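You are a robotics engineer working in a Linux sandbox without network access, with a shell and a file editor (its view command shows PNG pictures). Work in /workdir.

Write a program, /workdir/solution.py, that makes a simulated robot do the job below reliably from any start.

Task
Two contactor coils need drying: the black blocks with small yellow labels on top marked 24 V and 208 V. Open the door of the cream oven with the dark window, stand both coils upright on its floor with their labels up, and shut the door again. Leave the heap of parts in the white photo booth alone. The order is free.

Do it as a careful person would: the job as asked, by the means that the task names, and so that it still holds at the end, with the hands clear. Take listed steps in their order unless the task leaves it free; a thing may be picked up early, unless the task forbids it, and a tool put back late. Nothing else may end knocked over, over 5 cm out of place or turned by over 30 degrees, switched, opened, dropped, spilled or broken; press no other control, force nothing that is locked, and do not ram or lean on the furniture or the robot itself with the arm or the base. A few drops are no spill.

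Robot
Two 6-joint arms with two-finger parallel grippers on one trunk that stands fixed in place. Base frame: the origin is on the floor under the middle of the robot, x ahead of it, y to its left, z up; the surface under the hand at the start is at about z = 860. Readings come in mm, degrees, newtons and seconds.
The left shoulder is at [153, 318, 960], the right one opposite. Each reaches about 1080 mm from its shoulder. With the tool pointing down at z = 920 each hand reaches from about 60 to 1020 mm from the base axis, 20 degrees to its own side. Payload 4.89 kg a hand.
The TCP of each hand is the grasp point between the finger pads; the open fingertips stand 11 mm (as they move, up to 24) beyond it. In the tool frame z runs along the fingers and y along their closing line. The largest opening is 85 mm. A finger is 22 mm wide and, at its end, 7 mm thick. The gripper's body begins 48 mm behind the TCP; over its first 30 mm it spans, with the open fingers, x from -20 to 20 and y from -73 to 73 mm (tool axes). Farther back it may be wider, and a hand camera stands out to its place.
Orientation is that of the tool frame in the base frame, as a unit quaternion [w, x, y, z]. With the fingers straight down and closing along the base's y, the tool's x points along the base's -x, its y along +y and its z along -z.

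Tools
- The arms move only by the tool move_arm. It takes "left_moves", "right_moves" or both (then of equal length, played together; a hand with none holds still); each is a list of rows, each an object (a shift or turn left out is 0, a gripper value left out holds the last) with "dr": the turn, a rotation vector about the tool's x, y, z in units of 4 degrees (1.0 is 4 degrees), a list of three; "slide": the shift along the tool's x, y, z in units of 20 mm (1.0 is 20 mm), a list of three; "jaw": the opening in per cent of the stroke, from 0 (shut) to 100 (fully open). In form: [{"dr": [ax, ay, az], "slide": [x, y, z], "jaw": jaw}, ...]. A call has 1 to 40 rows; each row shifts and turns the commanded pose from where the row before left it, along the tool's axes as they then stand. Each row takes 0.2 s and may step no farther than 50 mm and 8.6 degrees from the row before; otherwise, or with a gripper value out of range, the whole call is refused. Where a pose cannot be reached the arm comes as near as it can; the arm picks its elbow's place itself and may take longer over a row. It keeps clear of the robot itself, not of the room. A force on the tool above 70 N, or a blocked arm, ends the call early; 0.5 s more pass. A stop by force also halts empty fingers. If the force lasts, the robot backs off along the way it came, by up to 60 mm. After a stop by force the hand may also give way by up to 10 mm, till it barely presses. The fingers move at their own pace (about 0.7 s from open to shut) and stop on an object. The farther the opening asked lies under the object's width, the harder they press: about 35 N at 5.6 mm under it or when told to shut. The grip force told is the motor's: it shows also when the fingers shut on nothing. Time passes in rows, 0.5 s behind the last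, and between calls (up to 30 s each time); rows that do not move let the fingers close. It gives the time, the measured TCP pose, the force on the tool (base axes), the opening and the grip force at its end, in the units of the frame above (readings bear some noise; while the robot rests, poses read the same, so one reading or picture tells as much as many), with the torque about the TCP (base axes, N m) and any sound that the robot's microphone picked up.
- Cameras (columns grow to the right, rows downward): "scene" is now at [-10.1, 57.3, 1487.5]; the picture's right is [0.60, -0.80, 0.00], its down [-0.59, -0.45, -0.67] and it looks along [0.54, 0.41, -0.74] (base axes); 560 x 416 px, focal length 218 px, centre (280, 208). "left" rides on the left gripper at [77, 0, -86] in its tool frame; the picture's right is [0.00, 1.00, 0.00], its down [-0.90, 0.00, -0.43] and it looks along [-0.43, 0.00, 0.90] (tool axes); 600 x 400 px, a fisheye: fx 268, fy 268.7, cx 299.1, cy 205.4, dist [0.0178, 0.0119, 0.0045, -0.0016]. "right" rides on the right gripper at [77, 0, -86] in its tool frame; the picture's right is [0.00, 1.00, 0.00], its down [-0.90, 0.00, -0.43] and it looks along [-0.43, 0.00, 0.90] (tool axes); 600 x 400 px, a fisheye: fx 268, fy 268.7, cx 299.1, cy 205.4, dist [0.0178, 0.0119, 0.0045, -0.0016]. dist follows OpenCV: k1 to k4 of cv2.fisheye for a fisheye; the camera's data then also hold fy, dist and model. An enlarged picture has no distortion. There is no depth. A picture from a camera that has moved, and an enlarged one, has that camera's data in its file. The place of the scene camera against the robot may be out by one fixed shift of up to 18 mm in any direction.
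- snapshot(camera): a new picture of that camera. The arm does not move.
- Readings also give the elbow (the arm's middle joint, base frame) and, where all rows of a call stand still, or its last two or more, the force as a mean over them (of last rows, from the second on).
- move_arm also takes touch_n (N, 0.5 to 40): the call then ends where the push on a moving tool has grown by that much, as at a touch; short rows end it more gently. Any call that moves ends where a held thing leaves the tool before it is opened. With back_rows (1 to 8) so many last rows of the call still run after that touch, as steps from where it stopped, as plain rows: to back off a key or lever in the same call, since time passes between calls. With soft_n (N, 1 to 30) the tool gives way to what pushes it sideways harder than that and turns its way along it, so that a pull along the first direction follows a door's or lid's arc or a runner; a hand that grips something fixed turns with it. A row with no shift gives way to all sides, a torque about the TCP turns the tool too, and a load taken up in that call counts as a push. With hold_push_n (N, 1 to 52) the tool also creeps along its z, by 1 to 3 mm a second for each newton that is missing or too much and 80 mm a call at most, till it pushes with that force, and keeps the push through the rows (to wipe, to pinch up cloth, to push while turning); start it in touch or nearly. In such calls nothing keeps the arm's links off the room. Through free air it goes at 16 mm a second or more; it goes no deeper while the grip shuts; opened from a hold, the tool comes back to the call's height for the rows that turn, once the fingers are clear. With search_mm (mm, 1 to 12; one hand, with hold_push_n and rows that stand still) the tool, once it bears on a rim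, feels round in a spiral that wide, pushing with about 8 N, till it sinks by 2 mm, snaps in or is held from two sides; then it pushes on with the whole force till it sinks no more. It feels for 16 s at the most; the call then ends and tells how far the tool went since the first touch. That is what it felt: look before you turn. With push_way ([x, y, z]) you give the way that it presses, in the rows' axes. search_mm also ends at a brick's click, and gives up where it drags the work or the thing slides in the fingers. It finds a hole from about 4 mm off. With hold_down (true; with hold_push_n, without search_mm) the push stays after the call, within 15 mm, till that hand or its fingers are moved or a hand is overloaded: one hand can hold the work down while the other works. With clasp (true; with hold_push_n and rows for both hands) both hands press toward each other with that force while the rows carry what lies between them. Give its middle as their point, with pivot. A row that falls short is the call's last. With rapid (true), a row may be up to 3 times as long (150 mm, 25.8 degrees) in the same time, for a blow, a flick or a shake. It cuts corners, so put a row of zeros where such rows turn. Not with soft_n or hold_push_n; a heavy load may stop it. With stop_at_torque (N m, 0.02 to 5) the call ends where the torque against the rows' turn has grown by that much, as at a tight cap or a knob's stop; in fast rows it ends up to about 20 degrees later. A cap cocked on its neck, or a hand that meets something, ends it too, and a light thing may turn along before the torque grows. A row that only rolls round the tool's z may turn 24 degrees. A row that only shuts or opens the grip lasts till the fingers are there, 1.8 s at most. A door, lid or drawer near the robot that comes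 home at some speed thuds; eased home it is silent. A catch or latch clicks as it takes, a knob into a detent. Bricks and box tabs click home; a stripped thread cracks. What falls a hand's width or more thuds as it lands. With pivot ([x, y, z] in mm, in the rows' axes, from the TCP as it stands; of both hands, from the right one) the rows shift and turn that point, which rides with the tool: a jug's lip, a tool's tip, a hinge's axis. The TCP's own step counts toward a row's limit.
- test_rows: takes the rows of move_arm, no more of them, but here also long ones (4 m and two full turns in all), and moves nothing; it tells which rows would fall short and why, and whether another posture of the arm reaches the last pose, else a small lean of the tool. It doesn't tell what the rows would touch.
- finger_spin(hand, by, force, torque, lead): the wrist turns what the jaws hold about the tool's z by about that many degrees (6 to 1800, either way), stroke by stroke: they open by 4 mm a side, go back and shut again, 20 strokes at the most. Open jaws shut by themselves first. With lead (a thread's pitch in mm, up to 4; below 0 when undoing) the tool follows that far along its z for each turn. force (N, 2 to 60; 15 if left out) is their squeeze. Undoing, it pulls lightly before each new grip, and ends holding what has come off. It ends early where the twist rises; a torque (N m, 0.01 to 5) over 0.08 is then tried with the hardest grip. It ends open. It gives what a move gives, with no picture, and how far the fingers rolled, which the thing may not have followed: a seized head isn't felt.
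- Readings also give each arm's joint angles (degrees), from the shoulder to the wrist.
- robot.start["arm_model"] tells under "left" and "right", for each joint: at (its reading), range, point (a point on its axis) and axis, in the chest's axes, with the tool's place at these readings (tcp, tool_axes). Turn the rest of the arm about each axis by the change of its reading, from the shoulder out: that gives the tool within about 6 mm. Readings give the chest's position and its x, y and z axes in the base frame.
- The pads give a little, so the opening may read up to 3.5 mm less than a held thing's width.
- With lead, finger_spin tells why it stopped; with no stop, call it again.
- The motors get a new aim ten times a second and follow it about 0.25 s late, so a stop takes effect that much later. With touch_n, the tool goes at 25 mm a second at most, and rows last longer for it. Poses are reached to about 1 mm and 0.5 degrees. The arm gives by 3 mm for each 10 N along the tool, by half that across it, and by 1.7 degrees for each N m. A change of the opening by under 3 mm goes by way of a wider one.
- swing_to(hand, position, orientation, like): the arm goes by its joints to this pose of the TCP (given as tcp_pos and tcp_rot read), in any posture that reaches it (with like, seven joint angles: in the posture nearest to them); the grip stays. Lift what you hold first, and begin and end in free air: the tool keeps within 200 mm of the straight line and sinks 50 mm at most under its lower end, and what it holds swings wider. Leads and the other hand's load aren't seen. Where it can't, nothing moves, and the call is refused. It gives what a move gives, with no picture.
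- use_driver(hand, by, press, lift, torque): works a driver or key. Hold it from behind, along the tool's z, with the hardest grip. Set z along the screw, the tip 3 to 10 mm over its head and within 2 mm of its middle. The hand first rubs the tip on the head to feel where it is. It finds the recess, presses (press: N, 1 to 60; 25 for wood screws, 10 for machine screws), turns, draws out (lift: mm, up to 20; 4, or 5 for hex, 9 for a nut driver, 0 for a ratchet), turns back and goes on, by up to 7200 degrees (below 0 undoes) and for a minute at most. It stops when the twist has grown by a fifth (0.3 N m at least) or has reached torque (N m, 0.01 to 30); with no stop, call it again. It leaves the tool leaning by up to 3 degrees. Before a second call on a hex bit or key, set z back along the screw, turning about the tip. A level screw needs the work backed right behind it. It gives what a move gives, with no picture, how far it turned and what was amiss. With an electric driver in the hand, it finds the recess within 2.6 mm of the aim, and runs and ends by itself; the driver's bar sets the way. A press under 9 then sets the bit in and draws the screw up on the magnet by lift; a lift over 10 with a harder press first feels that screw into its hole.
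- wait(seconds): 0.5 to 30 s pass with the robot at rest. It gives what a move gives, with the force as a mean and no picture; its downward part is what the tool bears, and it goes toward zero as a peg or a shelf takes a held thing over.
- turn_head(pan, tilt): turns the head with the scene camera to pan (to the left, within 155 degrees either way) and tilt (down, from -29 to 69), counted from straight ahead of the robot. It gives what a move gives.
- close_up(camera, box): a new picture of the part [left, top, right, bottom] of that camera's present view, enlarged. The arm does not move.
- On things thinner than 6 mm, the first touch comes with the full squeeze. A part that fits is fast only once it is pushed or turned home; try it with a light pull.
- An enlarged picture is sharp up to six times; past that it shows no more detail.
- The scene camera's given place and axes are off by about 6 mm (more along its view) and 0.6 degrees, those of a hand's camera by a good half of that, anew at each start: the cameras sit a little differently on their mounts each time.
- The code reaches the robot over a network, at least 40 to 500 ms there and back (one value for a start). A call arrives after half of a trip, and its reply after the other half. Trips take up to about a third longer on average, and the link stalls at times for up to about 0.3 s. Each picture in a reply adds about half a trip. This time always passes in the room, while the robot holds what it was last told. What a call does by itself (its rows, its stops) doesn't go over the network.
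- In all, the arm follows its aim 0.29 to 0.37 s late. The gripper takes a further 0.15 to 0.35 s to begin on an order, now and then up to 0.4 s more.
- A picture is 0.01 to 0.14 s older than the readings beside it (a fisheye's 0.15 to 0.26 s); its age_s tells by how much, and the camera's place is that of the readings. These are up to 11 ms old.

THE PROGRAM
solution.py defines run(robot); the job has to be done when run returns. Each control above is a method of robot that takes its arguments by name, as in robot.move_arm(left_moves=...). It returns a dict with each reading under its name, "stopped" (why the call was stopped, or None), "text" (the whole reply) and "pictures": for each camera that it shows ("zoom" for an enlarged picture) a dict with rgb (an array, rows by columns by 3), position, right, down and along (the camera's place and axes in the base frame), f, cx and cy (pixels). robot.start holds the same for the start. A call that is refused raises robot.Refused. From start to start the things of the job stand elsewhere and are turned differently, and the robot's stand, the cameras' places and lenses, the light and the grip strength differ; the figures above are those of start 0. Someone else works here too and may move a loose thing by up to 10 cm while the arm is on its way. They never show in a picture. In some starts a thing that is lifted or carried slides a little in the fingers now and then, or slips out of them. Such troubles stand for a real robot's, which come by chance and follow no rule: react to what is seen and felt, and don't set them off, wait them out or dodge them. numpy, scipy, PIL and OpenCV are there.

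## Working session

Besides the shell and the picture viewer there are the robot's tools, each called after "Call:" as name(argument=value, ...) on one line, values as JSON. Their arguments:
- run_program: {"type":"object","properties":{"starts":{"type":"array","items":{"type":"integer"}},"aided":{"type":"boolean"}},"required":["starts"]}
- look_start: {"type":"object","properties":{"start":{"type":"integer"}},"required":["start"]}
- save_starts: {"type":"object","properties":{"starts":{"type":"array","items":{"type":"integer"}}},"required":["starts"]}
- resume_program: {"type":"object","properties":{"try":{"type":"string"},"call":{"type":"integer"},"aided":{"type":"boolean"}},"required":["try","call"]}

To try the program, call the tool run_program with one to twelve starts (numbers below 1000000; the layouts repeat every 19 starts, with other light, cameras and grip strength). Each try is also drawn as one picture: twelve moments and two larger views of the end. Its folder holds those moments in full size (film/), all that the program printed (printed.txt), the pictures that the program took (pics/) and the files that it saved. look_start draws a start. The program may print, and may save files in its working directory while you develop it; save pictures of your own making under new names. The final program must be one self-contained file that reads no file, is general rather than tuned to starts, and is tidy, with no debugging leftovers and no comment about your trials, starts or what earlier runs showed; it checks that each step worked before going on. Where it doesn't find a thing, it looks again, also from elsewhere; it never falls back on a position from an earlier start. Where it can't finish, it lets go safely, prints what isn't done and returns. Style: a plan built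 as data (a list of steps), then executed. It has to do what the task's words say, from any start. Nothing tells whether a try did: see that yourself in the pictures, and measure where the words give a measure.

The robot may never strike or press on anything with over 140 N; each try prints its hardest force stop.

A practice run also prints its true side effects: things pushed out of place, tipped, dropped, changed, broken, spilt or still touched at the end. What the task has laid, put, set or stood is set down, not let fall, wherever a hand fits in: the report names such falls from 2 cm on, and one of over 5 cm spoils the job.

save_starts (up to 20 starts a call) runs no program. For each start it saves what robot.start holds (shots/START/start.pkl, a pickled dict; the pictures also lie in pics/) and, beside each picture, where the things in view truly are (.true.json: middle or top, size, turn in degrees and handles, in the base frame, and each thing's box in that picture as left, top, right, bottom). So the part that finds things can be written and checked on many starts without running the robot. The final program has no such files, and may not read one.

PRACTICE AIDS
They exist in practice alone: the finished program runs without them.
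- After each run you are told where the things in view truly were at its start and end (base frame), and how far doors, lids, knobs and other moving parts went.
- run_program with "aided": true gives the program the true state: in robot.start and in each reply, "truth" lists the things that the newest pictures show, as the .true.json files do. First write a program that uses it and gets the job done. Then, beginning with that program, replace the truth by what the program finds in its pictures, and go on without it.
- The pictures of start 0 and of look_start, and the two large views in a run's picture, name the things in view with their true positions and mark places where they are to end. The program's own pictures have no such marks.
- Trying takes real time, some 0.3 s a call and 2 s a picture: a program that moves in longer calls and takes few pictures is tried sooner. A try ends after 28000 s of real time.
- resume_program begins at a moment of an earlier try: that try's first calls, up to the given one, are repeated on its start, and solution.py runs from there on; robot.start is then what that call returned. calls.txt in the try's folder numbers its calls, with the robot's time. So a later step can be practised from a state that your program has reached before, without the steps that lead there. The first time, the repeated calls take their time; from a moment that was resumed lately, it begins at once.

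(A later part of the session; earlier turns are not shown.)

View /workdir/pics/a.png

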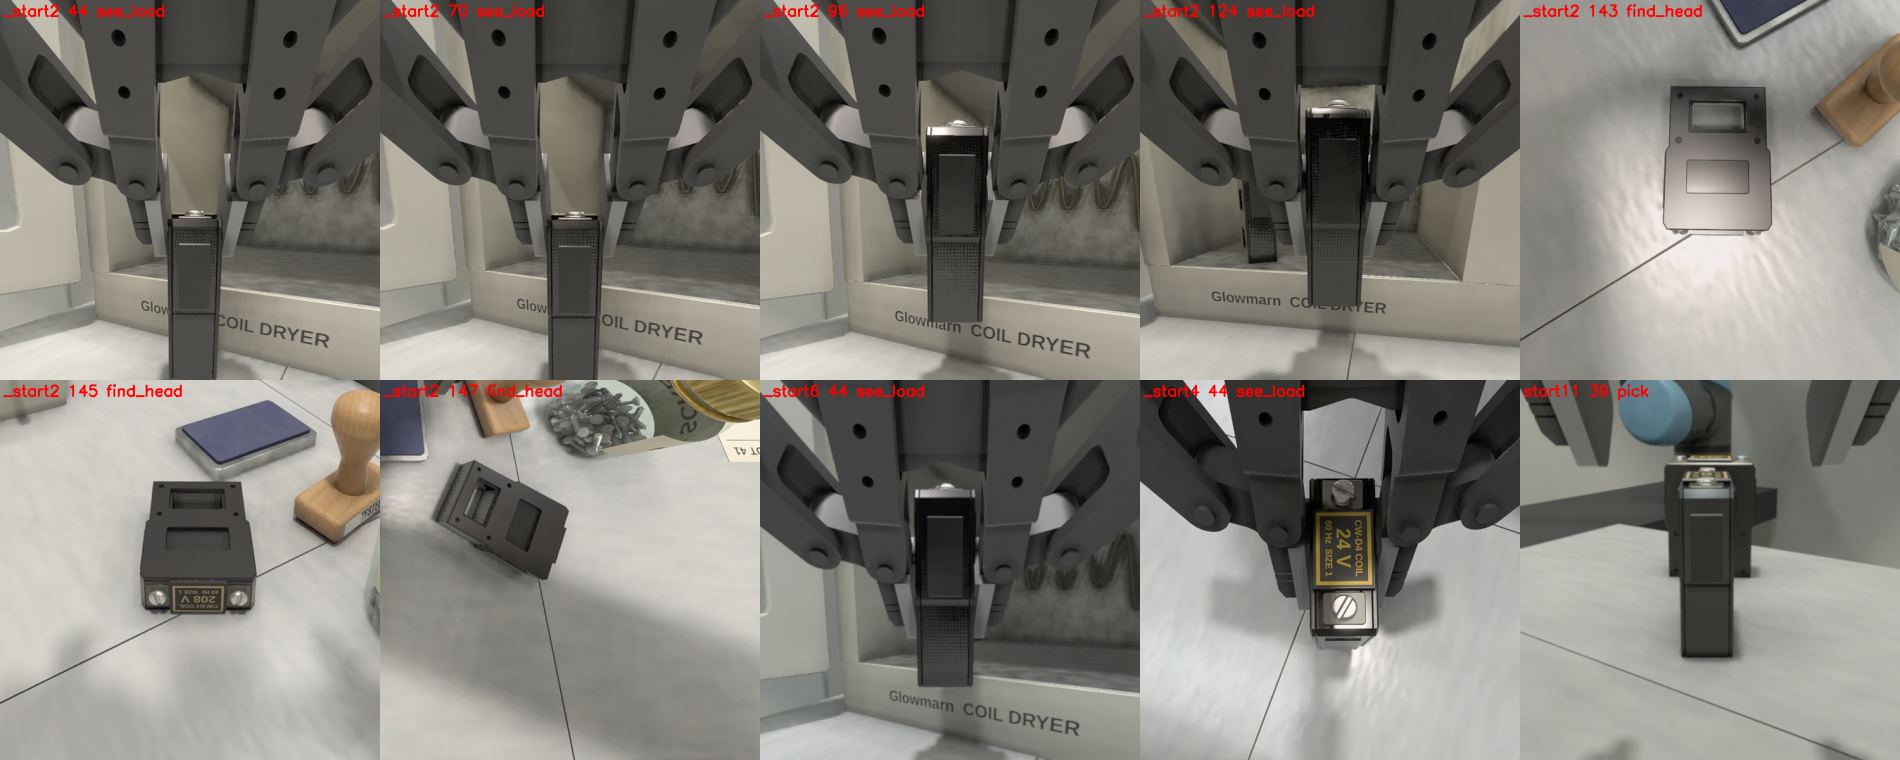

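```bash
cd /workdir; cat build.sh; wc -l src/*.py; cat src/a_geom.py src/b_plan.py
```

```text
#!/bin/sh
cd /workdir
cat src/a_geom.py src/b_plan.py src/c_see.py src/d_hand.py src/e_work.py src/f_job.py > clean.py
cat clean.py "$@" > solution.py
python -m pyflakes clean.py 2>/dev/null; python -c "import solution" && wc -l solution.py
  263 src/a_geom.py
  132 src/b_plan.py
  358 src/c_see.py
  106 src/d_hand.py
  180 src/e_work.py
  310 src/f_job.py
   26 src/x_knock.py
   21 src/x_probe.py
   63 src/z_debug.py
 1459 total
"""Open the coil dryer, stand both contactor coils on its floor and shut it again.

Lengths are in mm and angles in degrees. A hand pose is [x, y, z, heading, pitch]: the
fingers point along the heading, pitched below the level, and close along a level line.
"""
from contextlib import suppress
from dataclasses import dataclass
from functools import partial
from itertools import product

import cv2
import numpy as np
from scipy import ndimage
from scipy.sparse.csgraph import dijkstra
from scipy.spatial.transform import Rotation

TABLE = 860.0
UP = np.array([0.0, 0.0, 1.0])
STROKE = 85.0
COIL = np.array([52.0, 21.0, 71.0])
CORNERS = np.array(list(product((-1.0, 1.0), repeat=3)))

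# The oven in its own frame: origin under the hinge, x into the chamber, y to the left.
OVEN_FRONT, OVEN_FLOOR = 12.0, 40.0
OVEN_WALLS = [((12, -300, 0), (242, 0, 40)), ((12, -300, 210), (242, 0, 234)),
              ((12, -300, 0), (242, -214, 234)), ((12, -16, 0), (242, 0, 234)),
              ((225, -300, 0), (242, 0, 234))]
OVEN_CONTROLS = ((-14, -278, 40), (12, -240, 146))
OVEN_VENT = ((175, -130, 232), (210, -95, 256))
DOOR_LEAF = ((-7, -218, 35), (10, 0, 222))
DOOR_HANDLE = ((-44, -204, 74), (-7, -192, 184))
HANDLE_BAR = np.array([-38.0, -198.0, 128.0])
DOOR_WIDE = 106.0


class Trouble(Exception):
    """A step did not come out as it should."""


class NoWay(Trouble):
    """There is no room for a move, and the hand has stayed where it was."""


# ---------------------------------------------------------------- geometry

def wrap(angle, period=360.0):
    return (angle + period / 2) % period - period / 2


def length(v):
    return np.sqrt(np.sum(v * v, axis=-1))


def unit(v):
    return v / np.maximum(length(v), 1e-9)[..., None]


def level(heading):
    a = np.radians(heading)
    return np.stack([np.cos(a), np.sin(a), np.zeros_like(a)], axis=-1)


def heading_of(direction):
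    return np.degrees(np.arctan2(direction[1], direction[0]))


def spin(angle):
    """Rotation matrices about the vertical."""
    x = level(np.asarray(angle, float))
    return np.stack([x, np.cross(UP, x), np.broadcast_to(UP, x.shape)], axis=-1)


def tool_axes(pose):
    pose = np.asarray(pose, float)
    pitch = np.radians(pose[..., 4:5])
    z = level(pose[..., 3]) * np.cos(pitch) - UP * np.sin(pitch)
    y = level(pose[..., 3] + 90)
    return np.stack([np.cross(y, z), y, z], axis=-1)


def hand_pose(point, heading, pitch):
    return np.array([*point, heading, pitch], float)


def shifted(pose, by):
    return pose + np.array([*by, 0.0, 0.0])


def backed(pose, distance):
    return shifted(pose, -distance * tool_axes(pose)[:, 2])


def span(a, b):
    """Roughly how far any part of the hand travels between two poses."""
    return length((b - a) * [1, 1, 1, 4, 4])


def trace(poses, step=8.0):
    """Closely spaced poses along the straight legs between the given ones."""
    legs = [np.linspace(a, b, int(span(a, b) / step) + 2) for a, b in zip(poses, poses[1:])]
    return np.concatenate(legs) if legs else np.array(poses)


def beads(a, b, radius, count):
    """A row of spheres (x, y, z, r) from a to b."""
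    t = np.linspace(0, 1, count)[:, None]
    centres = np.asarray(a, float)[..., None, :] * (1 - t) + np.asarray(b, float)[..., None, :] * t
    return np.concatenate([centres, np.full(centres.shape[:-1] + (1,), float(radius))], axis=-1)


@dataclass
class Box:
    centre: np.ndarray
    axes: np.ndarray
    half: np.ndarray

    def distance(self, points):
        beyond = np.abs((points - self.centre) @ self.axes) - self.half
        return length(np.maximum(beyond, 0)) + np.minimum(beyond.max(axis=-1), 0)

    def corners(self):
        return self.centre + (CORNERS * self.half) @ self.axes.T

    @property
    def bottom(self):
        return self.corners()[:, 2].min()

    @property
    def tilt(self):
        return np.degrees(np.arccos(np.clip(self.axes[2, 2], -1, 1)))

    def spheres(self, radius=3.0):
        """Small spheres that outline the box."""
        ticks = [np.linspace(radius - h, h - radius, int(h / 9) + 2) for h in self.half]
        points = self.centre + np.array(list(product(*ticks))) @ self.axes.T
        return np.c_[points, np.full(len(points), radius + 1)]

    def seen_from(self, pose):
        """The box in the tool's frame."""
        axes = tool_axes(pose)
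        return Box((self.centre - pose[:3]) @ axes, axes.T @ self.axes, self.half)

    def carried_to(self, pose):
        """A box given in the tool's frame, in the base frame."""
        axes = tool_axes(pose)
        return Box(pose[:3] + axes @ self.centre, axes @ self.axes, self.half)


@dataclass
class Oven:
    hinge: np.ndarray
    yaw: float
    door: float = 0.0

    def point(self, local, swing=0.0):
        return self.hinge + np.asarray(local, float) @ spin(self.yaw - swing).T

    def local(self, points):
        return (points - self.hinge) @ spin(self.yaw)

    def box(self, bounds, swing=0.0):
        low, high = np.array(bounds, float)
        return Box(self.point((low + high) / 2, swing), spin(self.yaw - swing), (high - low) / 2)

    def body(self):
        return [self.box(b) for b in OVEN_WALLS + [OVEN_CONTROLS, OVEN_VENT]]

    def leaf(self):
        return [self.box(DOOR_LEAF, self.door), self.box(DOOR_HANDLE, self.door)]

    def door_would_hit(self, thing):
        points = thing.spheres()[:, :3]
        return any(self.box(DOOR_LEAF, swing).distance(points).min() < 12 for swing in np.arange(0, DOOR_WIDE, 4))

    def holds(self, coil):
        """Whether the coil stands upright on the floor, well behind the door."""
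        return coil.tilt < 10 and coil.bottom > TABLE + OVEN_FLOOR / 2 and self.local(coil.corners())[:, 0].min() > 20


# ---------------------------------------------------------------- the robot's shape

def gripper_spheres(opening):
    """The gripper with its camera, in the tool's frame."""
    half = opening / 2
    knuckle = -77.5 + np.sqrt(57.5 ** 2 - (half - 5.7) ** 2)
    elbow = np.array([55 + 0.17 * half, -63.5 - 0.56 * half])
    parts = [beads((0, 0, -103), (0, 0, -140), 40, 3), beads((0, -24, -86), (0, 24, -86), 22, 3),
             beads((80, 0, -103), (45, 0, -118), 17, 3)]
    for s in (-1, 1):
        parts.append(beads((-52, s * 10, -88), (-52, s * 10, -116), 6, 3))
        for x in (-6, 6):
            parts.append(beads((x, s * (half + 5), knuckle + 39.5), (x, s * (half + 7), knuckle + 9), 6, 4))
        for x in (-10, 10):
            parts.append(beads((x, s * (half + 8), knuckle - 3), (x, s * 13, -66), 9, 4))
        parts.append(beads((0, s * (half + 21), knuckle - 7), (0, s * (elbow[0] - 4), elbow[1]), 13, 4))
    return np.concatenate(parts)


class Arm:
    """Inverse kinematics of one arm in its elbow-up, wrist-down posture."""

    def __init__(self, name, start):
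        model = start["arm_model"][name]
        used = [0, 1, 3, 4, 5, 6]
        base, shoulder, elbow, fore, wrist1, flange = np.array(model["point"])[used]
        across = np.array(model["axis"][1])
        self.name = name
        self.base = base + start["chest position"]
        self.offsets = np.array([shoulder - base, elbow - shoulder, wrist1 - fore]) @ across
        self.side = np.sign(self.offsets[0])
        self.upper = length(elbow - shoulder - self.offsets[1] * across)
        self.fore = length(fore - elbow)
        self.wrist = abs((flange - wrist1) @ model["axis"][5])
        self.hand = abs((model["tcp"] - wrist1) @ model["axis"][6])
        self.limits = np.array(model["range"])[used] + [6, -6]
        self.limits[2, 0], self.limits[4] = 20, (18, 162)

    def solve(self, poses):
        """Whether the poses are in reach, and the spheres of the upper and the lower arm."""
        axes = tool_axes(poses)
        x, z = axes[..., 0], axes[..., 2]
        wrist2 = poses[:, :3] - self.hand * z
        out = wrist2 - self.base
        lean = self.offsets.sum() / np.maximum(length(out[:, :2]), 1.0)
        heading = np.degrees(np.arctan2(out[:, 1], out[:, 0]) - np.arcsin(np.clip(lean, -1, 1)))
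        ahead, across = level(heading), level(heading + 90)
        link = unit(np.cross(z, across))
        wrist1 = wrist2 - self.wrist * link
        reach, rise = np.sum((wrist1 - self.base) * ahead, axis=1), wrist1[:, 2] - self.base[2]
        bend = (reach ** 2 + rise ** 2 - self.upper ** 2 - self.fore ** 2) / (2 * self.upper * self.fore)
        q3 = np.arccos(np.clip(bend, -1, 1))
        q2 = np.arctan2(reach, rise) - np.arctan2(self.fore * np.sin(q3), self.upper + self.fore * np.cos(q3))
        q4 = q2 + q3 + np.arctan2(link[:, 2], np.sum(link * ahead, axis=1))
        q5 = np.arccos(np.clip(self.side * np.sum(z * across, axis=1), -1, 1))
        q6 = np.arctan2(self.side * np.sum(np.cross(x, link) * z, axis=1), -np.sum(x * link, axis=1))
        joints = np.c_[self.side * heading, np.degrees(np.c_[q2, q3, q4, q5, q6])]
        fits = np.all((joints > self.limits[:, 0]) & (joints < self.limits[:, 1]), axis=1) & (np.abs(lean) < 0.75)

        base = np.broadcast_to(self.base, wrist1.shape)
        shoulder = base + self.offsets[0] * across
        elbow = shoulder + self.upper * (ahead * np.sin(q2)[:, None] + UP * np.cos(q2)[:, None])
        crook = elbow + self.offsets[1] * across
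        fore = wrist1 - self.offsets[2] * across
        upper = [beads(base, base - 140 * UP, 66, 3), beads(shoulder, elbow, 62, 8), beads(crook, crook, 62, 1)]
        lower = [beads(crook, fore, 68, 10), beads(fore, wrist1, 50, 5),
                 beads(wrist1 - 20 * link, wrist2, 48, 4), beads(wrist2 - 20 * z, wrist2 + 70 * z, 46, 4)]
        return fits, joints, np.concatenate(upper, axis=1), np.concatenate(lower, axis=1)

    def spheres(self, pose, opening):
        """The whole arm at one pose."""
        upper, lower = self.solve(pose[None])[2:]
        return np.concatenate([upper[0], lower[0], attach(gripper_spheres(opening), pose[None])[0]])


def attach(spheres, poses):
    centres = poses[:, None, :3] + spheres[:, :3] @ tool_axes(poses).transpose(0, 2, 1)
    return np.concatenate([centres, np.broadcast_to(spheres[:, 3:], centres.shape[:2] + (1,))], axis=-1)


def gap_between(a, b):
    """The least gap between two sets of spheres, for each pose."""
    a, b = a[..., :, None, :], b[..., None, :, :]
    return (length(a[..., :3] - b[..., :3]) - a[..., 3] - b[..., 3]).min(axis=(-2, -1))


# ---------------------------------------------------------------- planning

TRUNK = Box(np.array([-100.0, 0.0, 1200.0]), np.eye(3), np.array([160.0, 130.0, 420.0]))
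OUT_OF_REACH = -1000.0
HOVER = 7.0


@dataclass
class Room:
    """All that one arm has to keep clear of."""
    arm: Arm
    boxes: list
    other_arm: np.ndarray
    clutter: object = None

    def gaps(self, poses, opening, load=None, floor=TABLE):
        """The least gap to anything, for each pose. A load is a box in the tool's frame."""
        fits, _, upper, lower = self.arm.solve(poses)
        result = np.full(len(poses), OUT_OF_REACH)
        if not fits.any():
            return result
        poses, upper, lower = poses[fits], upper[fits], lower[fits]
        hand = attach(gripper_spheres(opening), poses)
        forearm, outline = lower[:, :10], np.concatenate([lower[:, 10::2], hand[:, ::3]], axis=1)
        own = [gap_between(outline, upper) - 10, gap_between(outline, self.other_arm[::2]) - 35,
               gap_between(forearm[:, 1::2], self.other_arm[::2]) - 25, gap_between(hand[:, ::3], forearm),
               (np.concatenate([lower, hand], axis=1) @ [0, 0, 1, -1]).min(axis=1) - TABLE]
        parts = [upper[:, 6:], lower, hand]
        if load is not None:
            parts.append(attach(load.spheres(), poses))
            own.append((parts[-1] @ [0, 0, 1, -1]).min(axis=1) - floor)
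        result[fits] = np.min(own + [self.gaps_of(np.concatenate(parts, axis=1)).min(axis=1)], axis=0)
        return result

    def gaps_of(self, spheres):
        centres = spheres[..., :3]
        gaps = [box.distance(centres) for box in self.boxes + [TRUNK]]
        if self.clutter is not None:
            gaps.append(self.clutter.distance(centres))
        return np.min(gaps, axis=0) - spheres[..., 3]

    def gap(self, poses, opening, load=None, floor=TABLE):
        return self.gaps(trace(poses), opening, load, floor).min()

    def route(self, start, goal, opening, load=None, margin=20.0):
        """Poses that lead from start to goal, or None. A load is carried low."""
        ends = self.gaps(np.array([start, goal]), opening, load)
        if ends[1] < 0:
            return None
        ends[0] = max(ends[0], -15.0) if ends[0] > OUT_OF_REACH else margin

        def free(poses):
            need = np.minimum(ends[0] - 2 + 0.1 * span(poses, start), ends[1] - 2 + 0.1 * span(poses, goal))
            return (self.gaps(poses, opening, load) >= np.minimum(need, margin)) | (span(poses, start) < 1)

        if free(trace([start, goal], 12)).all():
            return [start, goal]
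        rng = np.random.default_rng(0)
        for spread in (0.6, 1.3):
            nodes = start + rng.random((450, 1)) * (goal - start)
            nodes[:, :2] += rng.normal(0, 130 * spread, (450, 2))
            nodes[:, 2] += rng.random(450) ** 2 * 330 * spread
            nodes[:, 3] += rng.normal(0, 30 * spread, 450)
            if load is None:
                nodes[:, 4] += rng.random(450) * (90 - nodes[:, 4])
            raised = [shifted(end, h * UP) for end in (start, goal) for h in (25, 50, 90, 150, 230)]
            nodes = np.concatenate([raised, nodes])
            nodes = np.concatenate([[start, goal], nodes[free(nodes)][:160]])
            cost = span(nodes[:, None], nodes[None])
            if load is not None:
                height = np.maximum(nodes[:, 2] - max(start[2], goal[2]), 0)
                cost *= 1 + (height[:, None] + height[None]) / 80
            cost += 60
            checked = set()
            while len(checked) < 350:
                total, before = dijkstra(cost, indices=0, return_predecessors=True)
                if not np.isfinite(total[1]):
                    break
                chain = [1]
                while chain[0] != 0:
                    chain.insert(0, before[chain[0]])
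                for leg in zip(chain, chain[1:]):
                    if leg not in checked:
                        checked.add(leg)
                        if not free(trace(nodes[list(leg)], 12)).all():
                            cost[leg] = np.inf
                            break
                else:
                    return list(nodes[chain])
        return None


def handle_pose(oven, swing, slant, pitch):
    """The hand on the door's handle, its heading slanted against the door's normal."""
    return backed(hand_pose(oven.point(HANDLE_BAR, swing), oven.yaw - swing + slant, pitch), 4)


def resting_pose(load, point, heading, pitch):
    """The hand's pose at which its load stands on the given point."""
    box = load.carried_to(hand_pose(np.zeros(3), heading, pitch))
    return hand_pose(point - np.array([*box.centre[:2], box.bottom]), heading, pitch)


def upright_pitch(load):
    """The hand's pitch at which its load has the label up."""
    return np.degrees(np.arctan2(-load.axes[2, 2], -load.axes[0, 2]))


def way_out(pose, floor):
    """The hand's way from a grasp to where it is clear of the coil. Under the oven's roof it keeps low."""
    if floor < TABLE + OVEN_FLOOR / 2:
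        return [pose, backed(pose, 100)]
    return [pose, shifted(pose, 3 * UP - 30 * level(pose[3])), shifted(pose, 25 * UP - 95 * level(pose[3]))]


class Grasp:
    """The hand on a resting coil. A slanted hand takes it by its near half, so as not to go deep into the oven."""

    def __init__(self, coil, heading, pitch):
        sin, cos = np.sin(np.radians(pitch)), np.cos(np.radians(pitch))
        top = coil.corners()[:, 2].max()
        height = max(top - (32 if pitch < 50 else 17), coil.bottom + 24 * sin + 11 * abs(cos) + 4)
        point = coil.centre + 10 * coil.axes[:, 2] - 20 * cos * level(heading)
        self.pose = hand_pose([*point[:2], height], heading, pitch)
        self.load = coil.seen_from(self.pose)
        self.width = COIL[np.argmax(np.abs(self.load.axes[1]))]
        on_table = coil.bottom < TABLE + OVEN_FLOOR / 2
        self.opening = min(self.width + (30 if on_table else 20), STROKE)
        self.way_in = way_out(self.pose, coil.bottom)[::-1]
        self.lifted = shifted(self.pose, (22 if on_table else HOVER) * UP)
```

```bash
cd /workdir; cat src/c_see.py src/d_hand.py
```

```text
# ---------------------------------------------------------------- pictures

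class View:
    """A picture with its camera. Parts hidden by the given spheres count for nothing."""

    def __init__(self, picture, shift=0.0, blocked_by=()):
        self.rgb = picture["rgb"].astype(np.float32)
        self.position = np.array(picture["position"], float) + shift
        self.axes = np.array([picture["right"], picture["down"], picture["along"]], float).T
        self.focal = np.array([picture["f"], picture.get("fy", picture["f"])])
        self.centre = np.array([picture["cx"], picture["cy"]]) - 0.5
        self.dist = picture["dist"] if picture.get("model") == "fisheye" else None
        self.blurred = {}
        self.usable = np.ones(self.rgb.shape[:2], np.uint8)
        if self.dist is not None:
            rows, columns = np.indices(self.usable.shape)
            self.usable[np.hypot(columns - self.centre[0], rows - self.centre[1]) > 1.1 * self.focal[0]] = 0
        self.usable[[0, -1]] = self.usable[:, [0, -1]] = 0
        typical = np.median(self.rgb[self.usable > 0], axis=0)
        turns = np.linspace(0, 2 * np.pi, 12, endpoint=False)[:, None]
        for *centre, radius in blocked_by:
            ray = centre - self.position
            if unit(ray) @ self.axes[:, 2] > 0.3 and length(ray) > radius + 15:
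                a = unit(np.cross(ray, self.axes[:, 1]))
                rim = centre + (radius + 4) * (a * np.cos(turns) + np.cross(unit(ray), a) * np.sin(turns))
                self.fill(self.usable, rim, 0)
        if self.usable.any():
            typical = np.median(self.rgb[self.usable > 0], axis=0)
        self.tint = self.rgb / (typical + 1)

    def project(self, points):
        local = (points - self.position) @ self.axes
        flat = local[..., :2] / np.maximum(local[..., 2:], 1e-3)
        if self.dist is not None:
            radius = length(flat)[..., None] + 1e-9
            angle = np.minimum(np.arctan(radius), 1.5)
            flat = flat / radius * angle * np.polyval([*self.dist[::-1], 1], angle ** 2)
        return self.centre + self.focal * flat

    def fill(self, mask, points, value):
        cv2.fillConvexPoly(mask, cv2.convexHull(np.rint(self.project(points)).clip(-3e4, 3e4).astype(np.int32)), value)

    def cover(self, boxes, margin):
        """The pixels on which the boxes appear."""
        mask = np.zeros_like(self.usable)
        for box in boxes:
            self.fill(mask, Box(box.centre, box.axes, box.half + margin).spheres(0)[:, :3], 1)
        return mask > 0

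    @staticmethod
    def pick(image, pixels):
        """The image's nearest values at the pixels."""
        at = np.clip(np.rint(pixels), 0, np.array(image.shape[1::-1]) - 1).astype(int)
        return image[at[..., 1], at[..., 0]]

    def brightness(self, pixels, blur):
        blur = max(round(blur * 2) / 2, 0.5)
        if blur not in self.blurred:
            self.blurred[blur] = cv2.GaussianBlur(self.rgb.mean(axis=2), (0, 0), blur)
        places = np.moveaxis(pixels[..., ::-1], -1, 0)
        return ndimage.map_coordinates(self.blurred[blur], places, order=1, mode="nearest")

    def contrast(self, points, along, outward, reach, radius=0.0):
        """How much darker it is inside each edge than outside (-1 to 1), and whether it is in sight.

        The two sides are compared `reach` pixels from the edge; a radius makes the edge a rod's outline."""
        ray = points - self.position
        normal = unit(np.cross(along, ray))
        normal *= np.sign(np.sum(normal * outward, axis=-1, keepdims=True))
        edge, step = points + normal * radius, normal * (reach * length(ray) / self.focal[0])[..., None]
        inner, outer = self.project(edge - step), self.project(edge + step)
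        dark, light = self.brightness(inner, reach / 2), self.brightness(outer, reach / 2)
        seen = self.pick(self.usable, inner) & self.pick(self.usable, outer)
        return np.tanh(4 * (light - dark) / (light + dark + 12)), seen


def lattice(centre, steps, counts):
    """Trials around a centre: so many steps to each side, for each figure."""
    return centre + np.array(list(product(*[np.arange(-c, c + 1) * s for s, c in zip(steps, counts)])))


def best_of(score, trials, reach):
    scores = np.concatenate([score(trials[i:i + 1500], reach) for i in range(0, len(trials), 1500)])
    return trials[np.argmax(scores)], scores.max()


def search(score, trials, steps, reaches):
    """The best of the trials, improved by smaller and smaller steps. Returns it with its score."""
    guess, value = best_of(score, trials, reaches[0])
    steps = np.array(steps, float)
    for reach in reaches:
        for _ in range(12):
            better, value = best_of(score, lattice(guess, steps, (steps > 0).astype(int)), reach)
            if np.allclose(better, guess):
                break
            guess = better
        steps /= 2
    return guess, value


def edge_samples(segments):
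    """Rows of point, direction, outward direction and radius along (from, to, outward, radius, count)."""
    rows = []
    for a, b, outward, radius, count in segments:
        a, b = np.array(a, float), np.array(b, float)
        rows += [[*(a + (b - a) * (i + 0.5) / count), *unit(b - a), *outward, radius] for i in range(count)]
    return np.array(rows)


def edges_score(view, edges, origins, axes, reach):
    """The mean contrast of a set of edges, for each of several places and turns."""
    offsets, along, outward = [edges[:, i:i + 3] @ axes.transpose(0, 2, 1) for i in (0, 3, 6)]
    value, seen = view.contrast(origins[:, None] + offsets, along, outward, reach, edges[:, 9:])
    return (value * seen).sum(axis=1) / np.maximum(seen.sum(axis=1), 0.6 * len(edges))


def camera_offset(picture, point, axes, opening):
    """How far the hand's camera sits from its given place (tool axes), told by the open fingers."""
    view, y = View(picture), opening / 2
    edges = edge_samples([segment for s in (-1, 1) for segment in (
        ((-11, s * y, -24), (-11, s * y, 4), (-1, -s, 0), 0, 10),
        ((-5, s * y, 11), (5, s * y, 11), (0, -s, 1), 0, 8),
        ((10, s * (y + 1), 8.5), (10, s * (y + 6), 8.5), (1, 0, 1), 0, 5),
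        ((11, s * (y + 7.5), -10), (11, s * (y + 7.5), 3), (1, s, 0), 0, 6))])

    def score(trials, reach):
        return edges_score(view, edges, point - trials @ axes.T, axes[None], reach)

    return search(score, lattice(0, (2, 2, 2), (6, 6, 6)), (2, 2, 2), (6, 4, 2, 1.5))


# ---------------------------------------------------------------- seeing the oven

# Edges that are darker inside. The door: window, handle bar, lower and upper rim.
DOOR_EDGES = edge_samples([
    ((1, -165, 88), (1, -165, 172), (0, -1, 0), 0, 8), ((9, -34.7, 88), (9, -34.7, 120), (0, 1, 0), 0, 2),
    ((9, -155, 74.5), (9, -45, 74.5), (0, 0, -1), 0, 8), ((-7, -155, 184.2), (-7, -65, 184.2), (0, 0, 1), 0, 8),
    ((-38, -198, 88), (-38, -198, 168), (0, -1, 0), 4.1, 9), ((-38, -198, 88), (-38, -198, 168), (0, 1, 0), 4.1, 9),
    ((-7, -210, 38.3), (-7, -10, 38.3), (0, 0, 1), 0, 6), ((-7, -210, 220.2), (-7, -90, 220.2), (0, 0, 1), 0, 4)])
# The body: display, foot, corner and upper rim.
FRONT_EDGES = edge_samples([
    ((12, -288, 179), (12, -288, 196), (0, -1, 0), 0, 3), ((12, -223.3, 179), (12, -223.3, 196), (0, 1, 0), 0, 3),
    ((12, -285, 177.3), (12, -227, 177.3), (0, 0, -1), 0, 5), ((12, -285, 197.9), (12, -227, 197.9), (0, 0, 1), 0, 5),
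    ((14, -295, 0), (14, -225, 0), (0, 0, -1), 0, 4), ((14, -297.5, 0), (14, -297.5, 90), (0, -1, 0), 0, 3),
    ((12, -260, 229.7), (12, -40, 229.7), (0, 0, 1), 0, 7)])
WINDOW_FRAME_DISPLAY = np.array([[0, -100, 130], [0, -100, 205], [12, -258, 190]])


def oven_score(view, trials, reach):
    """Trials are rows of the hinge's x, y and z and the yaw."""
    return np.mean([edges_score(view, edges, trials[:, :3], spin(trials[:, 3]), reach)
                    for edges in (DOOR_EDGES, FRONT_EDGES)], axis=0)


def spot_oven(view):
    """The most oven-like place in the whole picture, with its score."""
    trials = lattice([850, 100, TABLE, 0], (12, 7, 0, 15), (32, 110, 0, 2))
    pixels = view.project(trials[:, None, :3] + WINDOW_FRAME_DISPLAY @ spin(trials[:, 3]).transpose(0, 2, 1))
    window, frame, display = view.brightness(pixels, 1).T
    trials = trials[view.pick(view.usable, pixels).all(axis=1) & (np.maximum(window, display) < 0.9 * frame)]
    if not len(trials):
        return None, 0.0
    (x, y, _, yaw), value = search(partial(oven_score, view), trials, (6, 4, 4, 6), (2, 1.5, 1))
    return Oven(np.array([x, y, TABLE]), yaw), value


def fit_oven(view, oven):
    """The shut oven's place near a rough guess, with its score."""
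    trials = lattice([*oven.hinge, oven.yaw], (7, 5, 5, 4), (7, 8, 1, 2))
    (x, y, _, yaw), value = search(partial(oven_score, view), trials, (4, 4, 4, 2), (6, 4, 2.5, 1.5, 1.5))
    return Oven(np.array([x, y, TABLE]), yaw), value


def fit_door(view, oven):
    """How far the door stands open, with the fit's score."""
    def score(trials, reach):
        return edges_score(view, DOOR_EDGES, oven.hinge[None], spin(oven.yaw - trials[:, 0]), reach)

    (swing,), value = search(score, np.arange(-2, 112.0)[:, None], (0.6,), (3, 2, 1.5))
    return swing, value


def table_edges(view, oven):
    """The table's front and left edge in the oven's frame, from the head's view."""
    trials = lattice([*oven.hinge, oven.yaw], (5, 4, 5, 0), (8, 8, 5, 0))
    seen, _ = search(partial(oven_score, view), trials, (2, 2, 2, 0), (1.5, 1))
    axes, found = spin([oven.yaw]), []
    for a, b, inward, places in (((0, -600, 0), (0, -50, 0), (1, 0, 0), np.arange(-800, -250, 3.0)),
                                 ((-400, 0, 0), (-50, 0, 0), (0, -1, 0), np.arange(300, 0, -3.0))):
        origins = seen[:3] + places[:, None] * np.abs(inward) @ axes[0].T
        steps = edges_score(view, edge_samples([(a, b, inward, 0, 40)]), origins, axes, 2.5)
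        found.append(places[np.argmax(steps) if steps.max() > 0.25 else 0])
    return found


# ---------------------------------------------------------------- seeing coils and other things

def coil_edges():
    """The edges of a coil about its middle. Its foot is a little narrower than its head."""
    segments = []
    for x, y in product((-1, 1), repeat=2):
        segments += [((24 * x, 10.1 * y, -34), (24 * x, 10.1 * y, -5), (x, y, 0), 0, 5),
                     ((25.6 * x, 10.1 * y, -2), (25.6 * x, 10.1 * y, 29), (x, y, 0), 0, 4)]
    for s, (half, z, end) in product((-1, 1), ((24, -34.6, -1), (25.2, 30.4, 1))):
        segments += [((-half, 10.1 * s, z), (half, 10.1 * s, z), (0, s, end), 0, 6),
                     ((half * s, -10, z), (half * s, 10, z), (s, 0, end), 0, 3)]
    return edge_samples(segments)


COIL_EDGES = coil_edges()
LABEL = lattice([0, 0, COIL[2] / 2], (1.2, 1.2, 0), (10, 8, 0))
WINDOW = lattice([0, 0, -19.5], (1.5, 0, 1.5), (7, 0, 4))
# A coil stands, lies flat or lies on its narrow side.
POSTURES = Rotation.from_rotvec([[0, 0, 0], [90, 0, 0], [0, 90, 0]], degrees=True).as_matrix()
CELL = 5.0


def outline_score(views, centres, axes, reach):
    """How well a dark coil's outline fits the views, for each of several places and turns. Reach in mm."""
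    offsets, along, outward = [COIL_EDGES[:, i:i + 3] @ axes.transpose(0, 2, 1) for i in (0, 3, 6)]
    points = centres[:, None] + offsets
    total = in_sight = whole = 0.0
    for view in views:
        ray = unit(points - view.position)
        facing = (ray @ axes) * COIL_EDGES[:, 6:9]
        weight = (facing.min(axis=-1) < 0) * (facing.max(axis=-1) > 0) * length(np.cross(along, ray))
        pixels = reach * view.focal[0] / length(centres.mean(axis=0) - view.position)
        value, seen = view.contrast(points, along, outward, pixels)
        total = total + (value * weight * seen).sum(axis=1)
        in_sight, whole = in_sight + (weight * seen).sum(axis=1), whole + weight.sum(axis=1)
    return total / np.maximum(in_sight, 0.5 * whole)


def fit_coil(views, coil, doubt, turn, reaches):
    """A coil that rests as the given one does, within so many mm and degrees of it. Returns it with its score."""
    def score(trials, reach):
        return outline_score(views, coil.centre + trials * [1, 1, 0], spin(trials[:, 2]) @ coil.axes, reach)

    steps = reaches[0] * np.array([1, 1, 3])
    trials = lattice(0, steps, np.rint([doubt, doubt, turn] / steps))
    (x, y, yaw), value = search(score, trials, steps / 2 * [1, 1, turn > 0], reaches)
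    return Box(coil.centre + [x, y, 0], spin(yaw) @ coil.axes, COIL / 2), value


def fit_any_coil(views, point, doubt, reaches):
    """The standing or lying coil that fits best near a point of its floor, with its score."""
    guesses = [Box(point + np.abs(axes[2]) @ COIL / 2 * UP, axes, COIL / 2) for axes in POSTURES]
    return max((fit_coil(views, guess, doubt, 90, reaches) for guess in guesses), key=lambda fit: fit[1])


def fit_held(view, load, pose):
    """The coil in the fingers, which may have slid or turned between them. Returns it with its score."""
    axes = tool_axes(pose)
    ways = spin(pose[3]).T @ axes

    def placed(trials):
        turns = Rotation.from_rotvec(trials[:, 3:] * [0, 1, 0], degrees=True).as_matrix()
        return turns @ load.centre + trials[:, :3] @ ways, turns @ load.axes

    def score(trials, reach):
        centres, turned = placed(trials)
        unlikely = length(trials * [3, 1, 1, 0.7]) / 250
        return outline_score([view], pose[:3] + centres @ axes.T, axes @ turned, reach) - unlikely

    best, value = search(score, lattice(0, (5, 0, 2, 4), (2, 0, 10, 8)), (1, 1, 1, 2), (2, 1, 0.5, 0.3))
    centres, turned = placed(best[None])
    return Box(centres[0], turned[0], load.half), value


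def yellowness(view, points):
    pixels = view.project(points)
    red, green, blue = np.moveaxis(view.pick(view.tint, pixels), -1, 0)
    return (np.minimum(red, 1.3 * green) - blue) / (red + 0.15) * view.pick(view.usable, pixels)


def label_strength(views, coil):
    """How yellow the coil's top is, in the view that shows it best."""
    points = coil.centre + LABEL @ coil.axes.T
    facing = [view for view in views if unit(view.position - points[0]) @ coil.axes[:, 2] > 0.2]
    return max((np.percentile(yellowness(view, points), 85) for view in facing), default=0.0)


def window_strength(views, coil):
    """How much brighter the window in the coil's foot is than the same place in its head."""
    def brightest(view, points):
        return np.percentile(view.pick(view.tint, view.project(coil.centre + points @ coil.axes.T)).mean(axis=-1), 80)

    facing = [view for view in views if abs(unit(view.position - coil.centre) @ coil.axes[:, 1]) > 0.85]
    return max((brightest(view, WINDOW) - brightest(view, -WINDOW) for view in facing), default=0.0)


def likeness(views, coil):
    """How clearly the views show a label at the block's head or a window in its foot."""
    return max(label_strength(views, coil), window_strength(views, coil) / 2)


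def labels_at(views, points):
    """The places in a level grid of points at which all views show a yellow label, the clearest first."""
    yellow = np.min([ndimage.gaussian_filter(yellowness(view, points).clip(0), 3) for view in views], axis=0)
    peaks = (yellow == ndimage.maximum_filter(yellow, 21)) & (yellow > 0.11)
    return points[peaks][np.argsort(-yellow[peaks])]


def dark_spots(views, points, count):
    """The places in a level grid of points that look most like a small dark thing from everywhere."""
    dark = seen = 0.0
    for view in views:
        pixels = view.project(points)
        usable = view.pick(view.usable, pixels)
        dark = dark + np.clip((0.65 - view.pick(view.tint, pixels).max(axis=-1)) / 0.3, 0, 1) * usable
        seen = seen + usable
    dark = dark / np.maximum(seen, 2)
    blob = ndimage.gaussian_filter(dark, 8 / CELL) - ndimage.gaussian_filter(dark, 30 / CELL)
    peaks = (blob == ndimage.maximum_filter(blob, int(36 / CELL))) & (blob > 0.15)
    return points[peaks][np.argsort(-blob[peaks])[:count]]


def bare_table(view):
    """The pixels that show a wide, plain, grey surface, shaded or not."""
    grey = cv2.medianBlur(view.tint.mean(axis=2), 5)
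    colour = np.ptp(cv2.GaussianBlur(view.tint, (0, 0), 1.0), axis=2)
    slope = np.hypot(*np.gradient(np.log(cv2.GaussianBlur(grey, (0, 0), 0.8) + 0.05)))
    glare = cv2.medianBlur(view.rgb.max(axis=2), 5) > 245
    things = (grey < 0.42) | (colour > 0.16 * grey + 0.03) | (slope > 0.06) | glare
    gaps, _ = ndimage.label(ndimage.binary_opening(~things, np.ones((7, 7))))
    return (np.bincount(gaps.ravel()) > 1500)[gaps] & (gaps > 0)


class Clutter:
    """The room that other things take up on the table: whatever no view sees past.

    The grid holds points of the table in the oven's frame, a cell apart."""

    def __init__(self, views, oven, grid, coils):
        self.oven, self.low = oven, grid[0, 0] + CELL * UP
        layers = np.arange(CELL, 150, CELL)
        points = oven.point(grid[:, :, None] + layers[:, None] * UP)
        free, votes = np.zeros(points.shape[:3], bool), 0
        for view in views:
            known, fixed = view.cover(coils, 4), view.cover(oven.body() + oven.leaf(), 4)
            pixels = view.project(points)
            free |= view.pick(bare_table(view) & ~fixed & ~known & (view.usable > 0), pixels)
            votes = votes + view.pick(np.where(known, -1, ~fixed) * view.usable, pixels)
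        heights = np.cumprod(~free & (votes >= 0), axis=2).sum(axis=2) * CELL
        for box in oven.body() + oven.leaf():
            heights[Box(np.append(box.centre[:2], TABLE), box.axes, box.half).distance(points[:, :, 0]) < 16] = 0
        disc = cv2.getStructuringElement(cv2.MORPH_ELLIPSE, (7, 7))
        self.heights = ndimage.grey_closing(ndimage.grey_opening(heights, 2), footprint=disc)
        taken = layers <= self.heights[..., None]
        self.field = ndimage.distance_transform_edt(~taken, sampling=CELL) if taken.any() else taken + 1000.0

    def distance(self, points):
        cells = (self.oven.local(points) - self.low) / CELL
        inside = np.clip(cells, 0, np.array(self.field.shape) - 1)
        near = ndimage.map_coordinates(self.field, np.moveaxis(inside, -1, 0), order=1)
        return np.hypot(near, CELL * length(cells - inside)) - CELL / 2


# ---------------------------------------------------------------- one hand

class Hand:
    """One arm of the robot with its camera: where it is, and the calls that move it."""

    def __init__(self, robot, name):
        self.robot, self.name = robot, name
        self.arm = Arm(name, robot.start)
        self.reply = robot.start
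        self.opening = self.width
        self.commanded = point, axes = self.place
        self.trail = [self.pose]
        self.camera = View(robot.start["pictures"][name])
        self.camera.position, self.camera.axes = (self.camera.position - point) @ axes, axes.T @ self.camera.axes
        self.camera_offset = np.zeros(3)

    @property
    def place(self):
        w, x, y, z = self.reply[self.name + "_tcp_rot"]
        return np.array(self.reply[self.name + "_tcp_pos"], float), Rotation.from_quat([x, y, z, w]).as_matrix()

    @property
    def pose(self):
        point, axes = self.place
        heading = heading_of(axes[:, 1]) - 90
        pitch = np.degrees(np.arctan2(-axes[2, 2], axes[:, 2] @ level(heading)))
        facing = self.arm.side * self.reply[self.name + "_joint angles"][0]
        return hand_pose(point, facing + wrap(heading - facing), pitch)

    @property
    def aim(self):
        return self.trail[-1]

    @property
    def width(self):
        return self.reply[self.name + "_width"]

    @property
    def force(self):
        return length(np.array(self.reply[self.name + "_wrist_force"]))

    def spheres(self):
        return self.arm.spheres(self.pose, np.clip(self.width, 0, STROKE))

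    def send(self, rows, opening=None, **options):
        if opening is not None:
            self.opening = min(opening, STROKE)
            rows[0]["jaw"] = float(100 * self.opening / STROKE)
        self.reply = self.robot.move_arm(**{self.name + "_moves": rows}, **options)
        if self.reply["stopped"] or (self.force < 5 and length(self.place[0] - self.commanded[0]) < 5):
            self.commanded = self.place
        return self.reply["stopped"]

    def jaw(self, opening):
        self.send([{}], opening)

    def follow(self, poses, step=30.0, opening=None, eased=True, **options):
        """Go through the poses. Returns why the robot stopped on the way, or None."""
        way = []
        for a, b in zip([self.aim, *poses], poses):
            count = int(span(a, b) / step * (1.3 if eased else 1.0)) + 1
            ticks = np.arange(1, count + 1) / count
            if eased:
                ticks = np.append(ticks - 0.3 * np.sin(2 * np.pi * ticks) / (2 * np.pi), 1.0)
            way += [a + t * (b - a) for t in ticks]
        for first in range(0, len(way), 40):
            part, rows = way[first:first + 40], []
            before = point, axes = self.commanded
            for pose in part:
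                turn = Rotation.from_matrix(axes.T @ tool_axes(pose)).as_rotvec(degrees=True)
                rows.append({"slide": ((pose[:3] - point) @ axes / 20).tolist(), "dr": (turn / 4).tolist()})
                point, axes = pose[:3], tool_axes(pose)
            try:
                self.commanded = point, axes
                stopped = self.send(rows, opening, **options)
            except self.robot.Refused as refusal:
                self.commanded = before
                return str(refusal)
            if stopped:
                self.trail += part[:np.argmin(span(np.array(part), self.pose))] + [self.pose]
                return stopped
            self.trail += part
        return None

    def retrace(self, mark, step=12.0):
        """Go back the way the hand came, to that entry of its trail."""
        way, self.trail = self.trail[mark:], self.trail[:mark] + [self.aim]
        self.follow(way[::-1], step=step, eased=False)

    def back_off(self, distance=50.0):
        far = np.flatnonzero(span(np.array(self.trail), self.pose) > distance)
        self.retrace(far[-1] if len(far) else 0)

    def picture(self, target=None, size=0.0):
        """The camera's whole picture, or an enlargement of so many mm around a target."""
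        if target is None:
            return self.robot.snapshot(camera=self.name)["pictures"][self.name]
        point, axes = self.place
        local = (target - point) @ axes
        half = size / 2 * self.camera.focal[0] / length(local - self.camera.position)
        limits = np.array(self.camera.usable.shape[::-1])
        middle = np.clip(self.camera.project(local), 20, limits - 20)
        box = np.clip([middle - half, middle + half], 0, limits).round().astype(int)
        return self.robot.close_up(camera=self.name, box=box.ravel().tolist())["pictures"]["zoom"]
```

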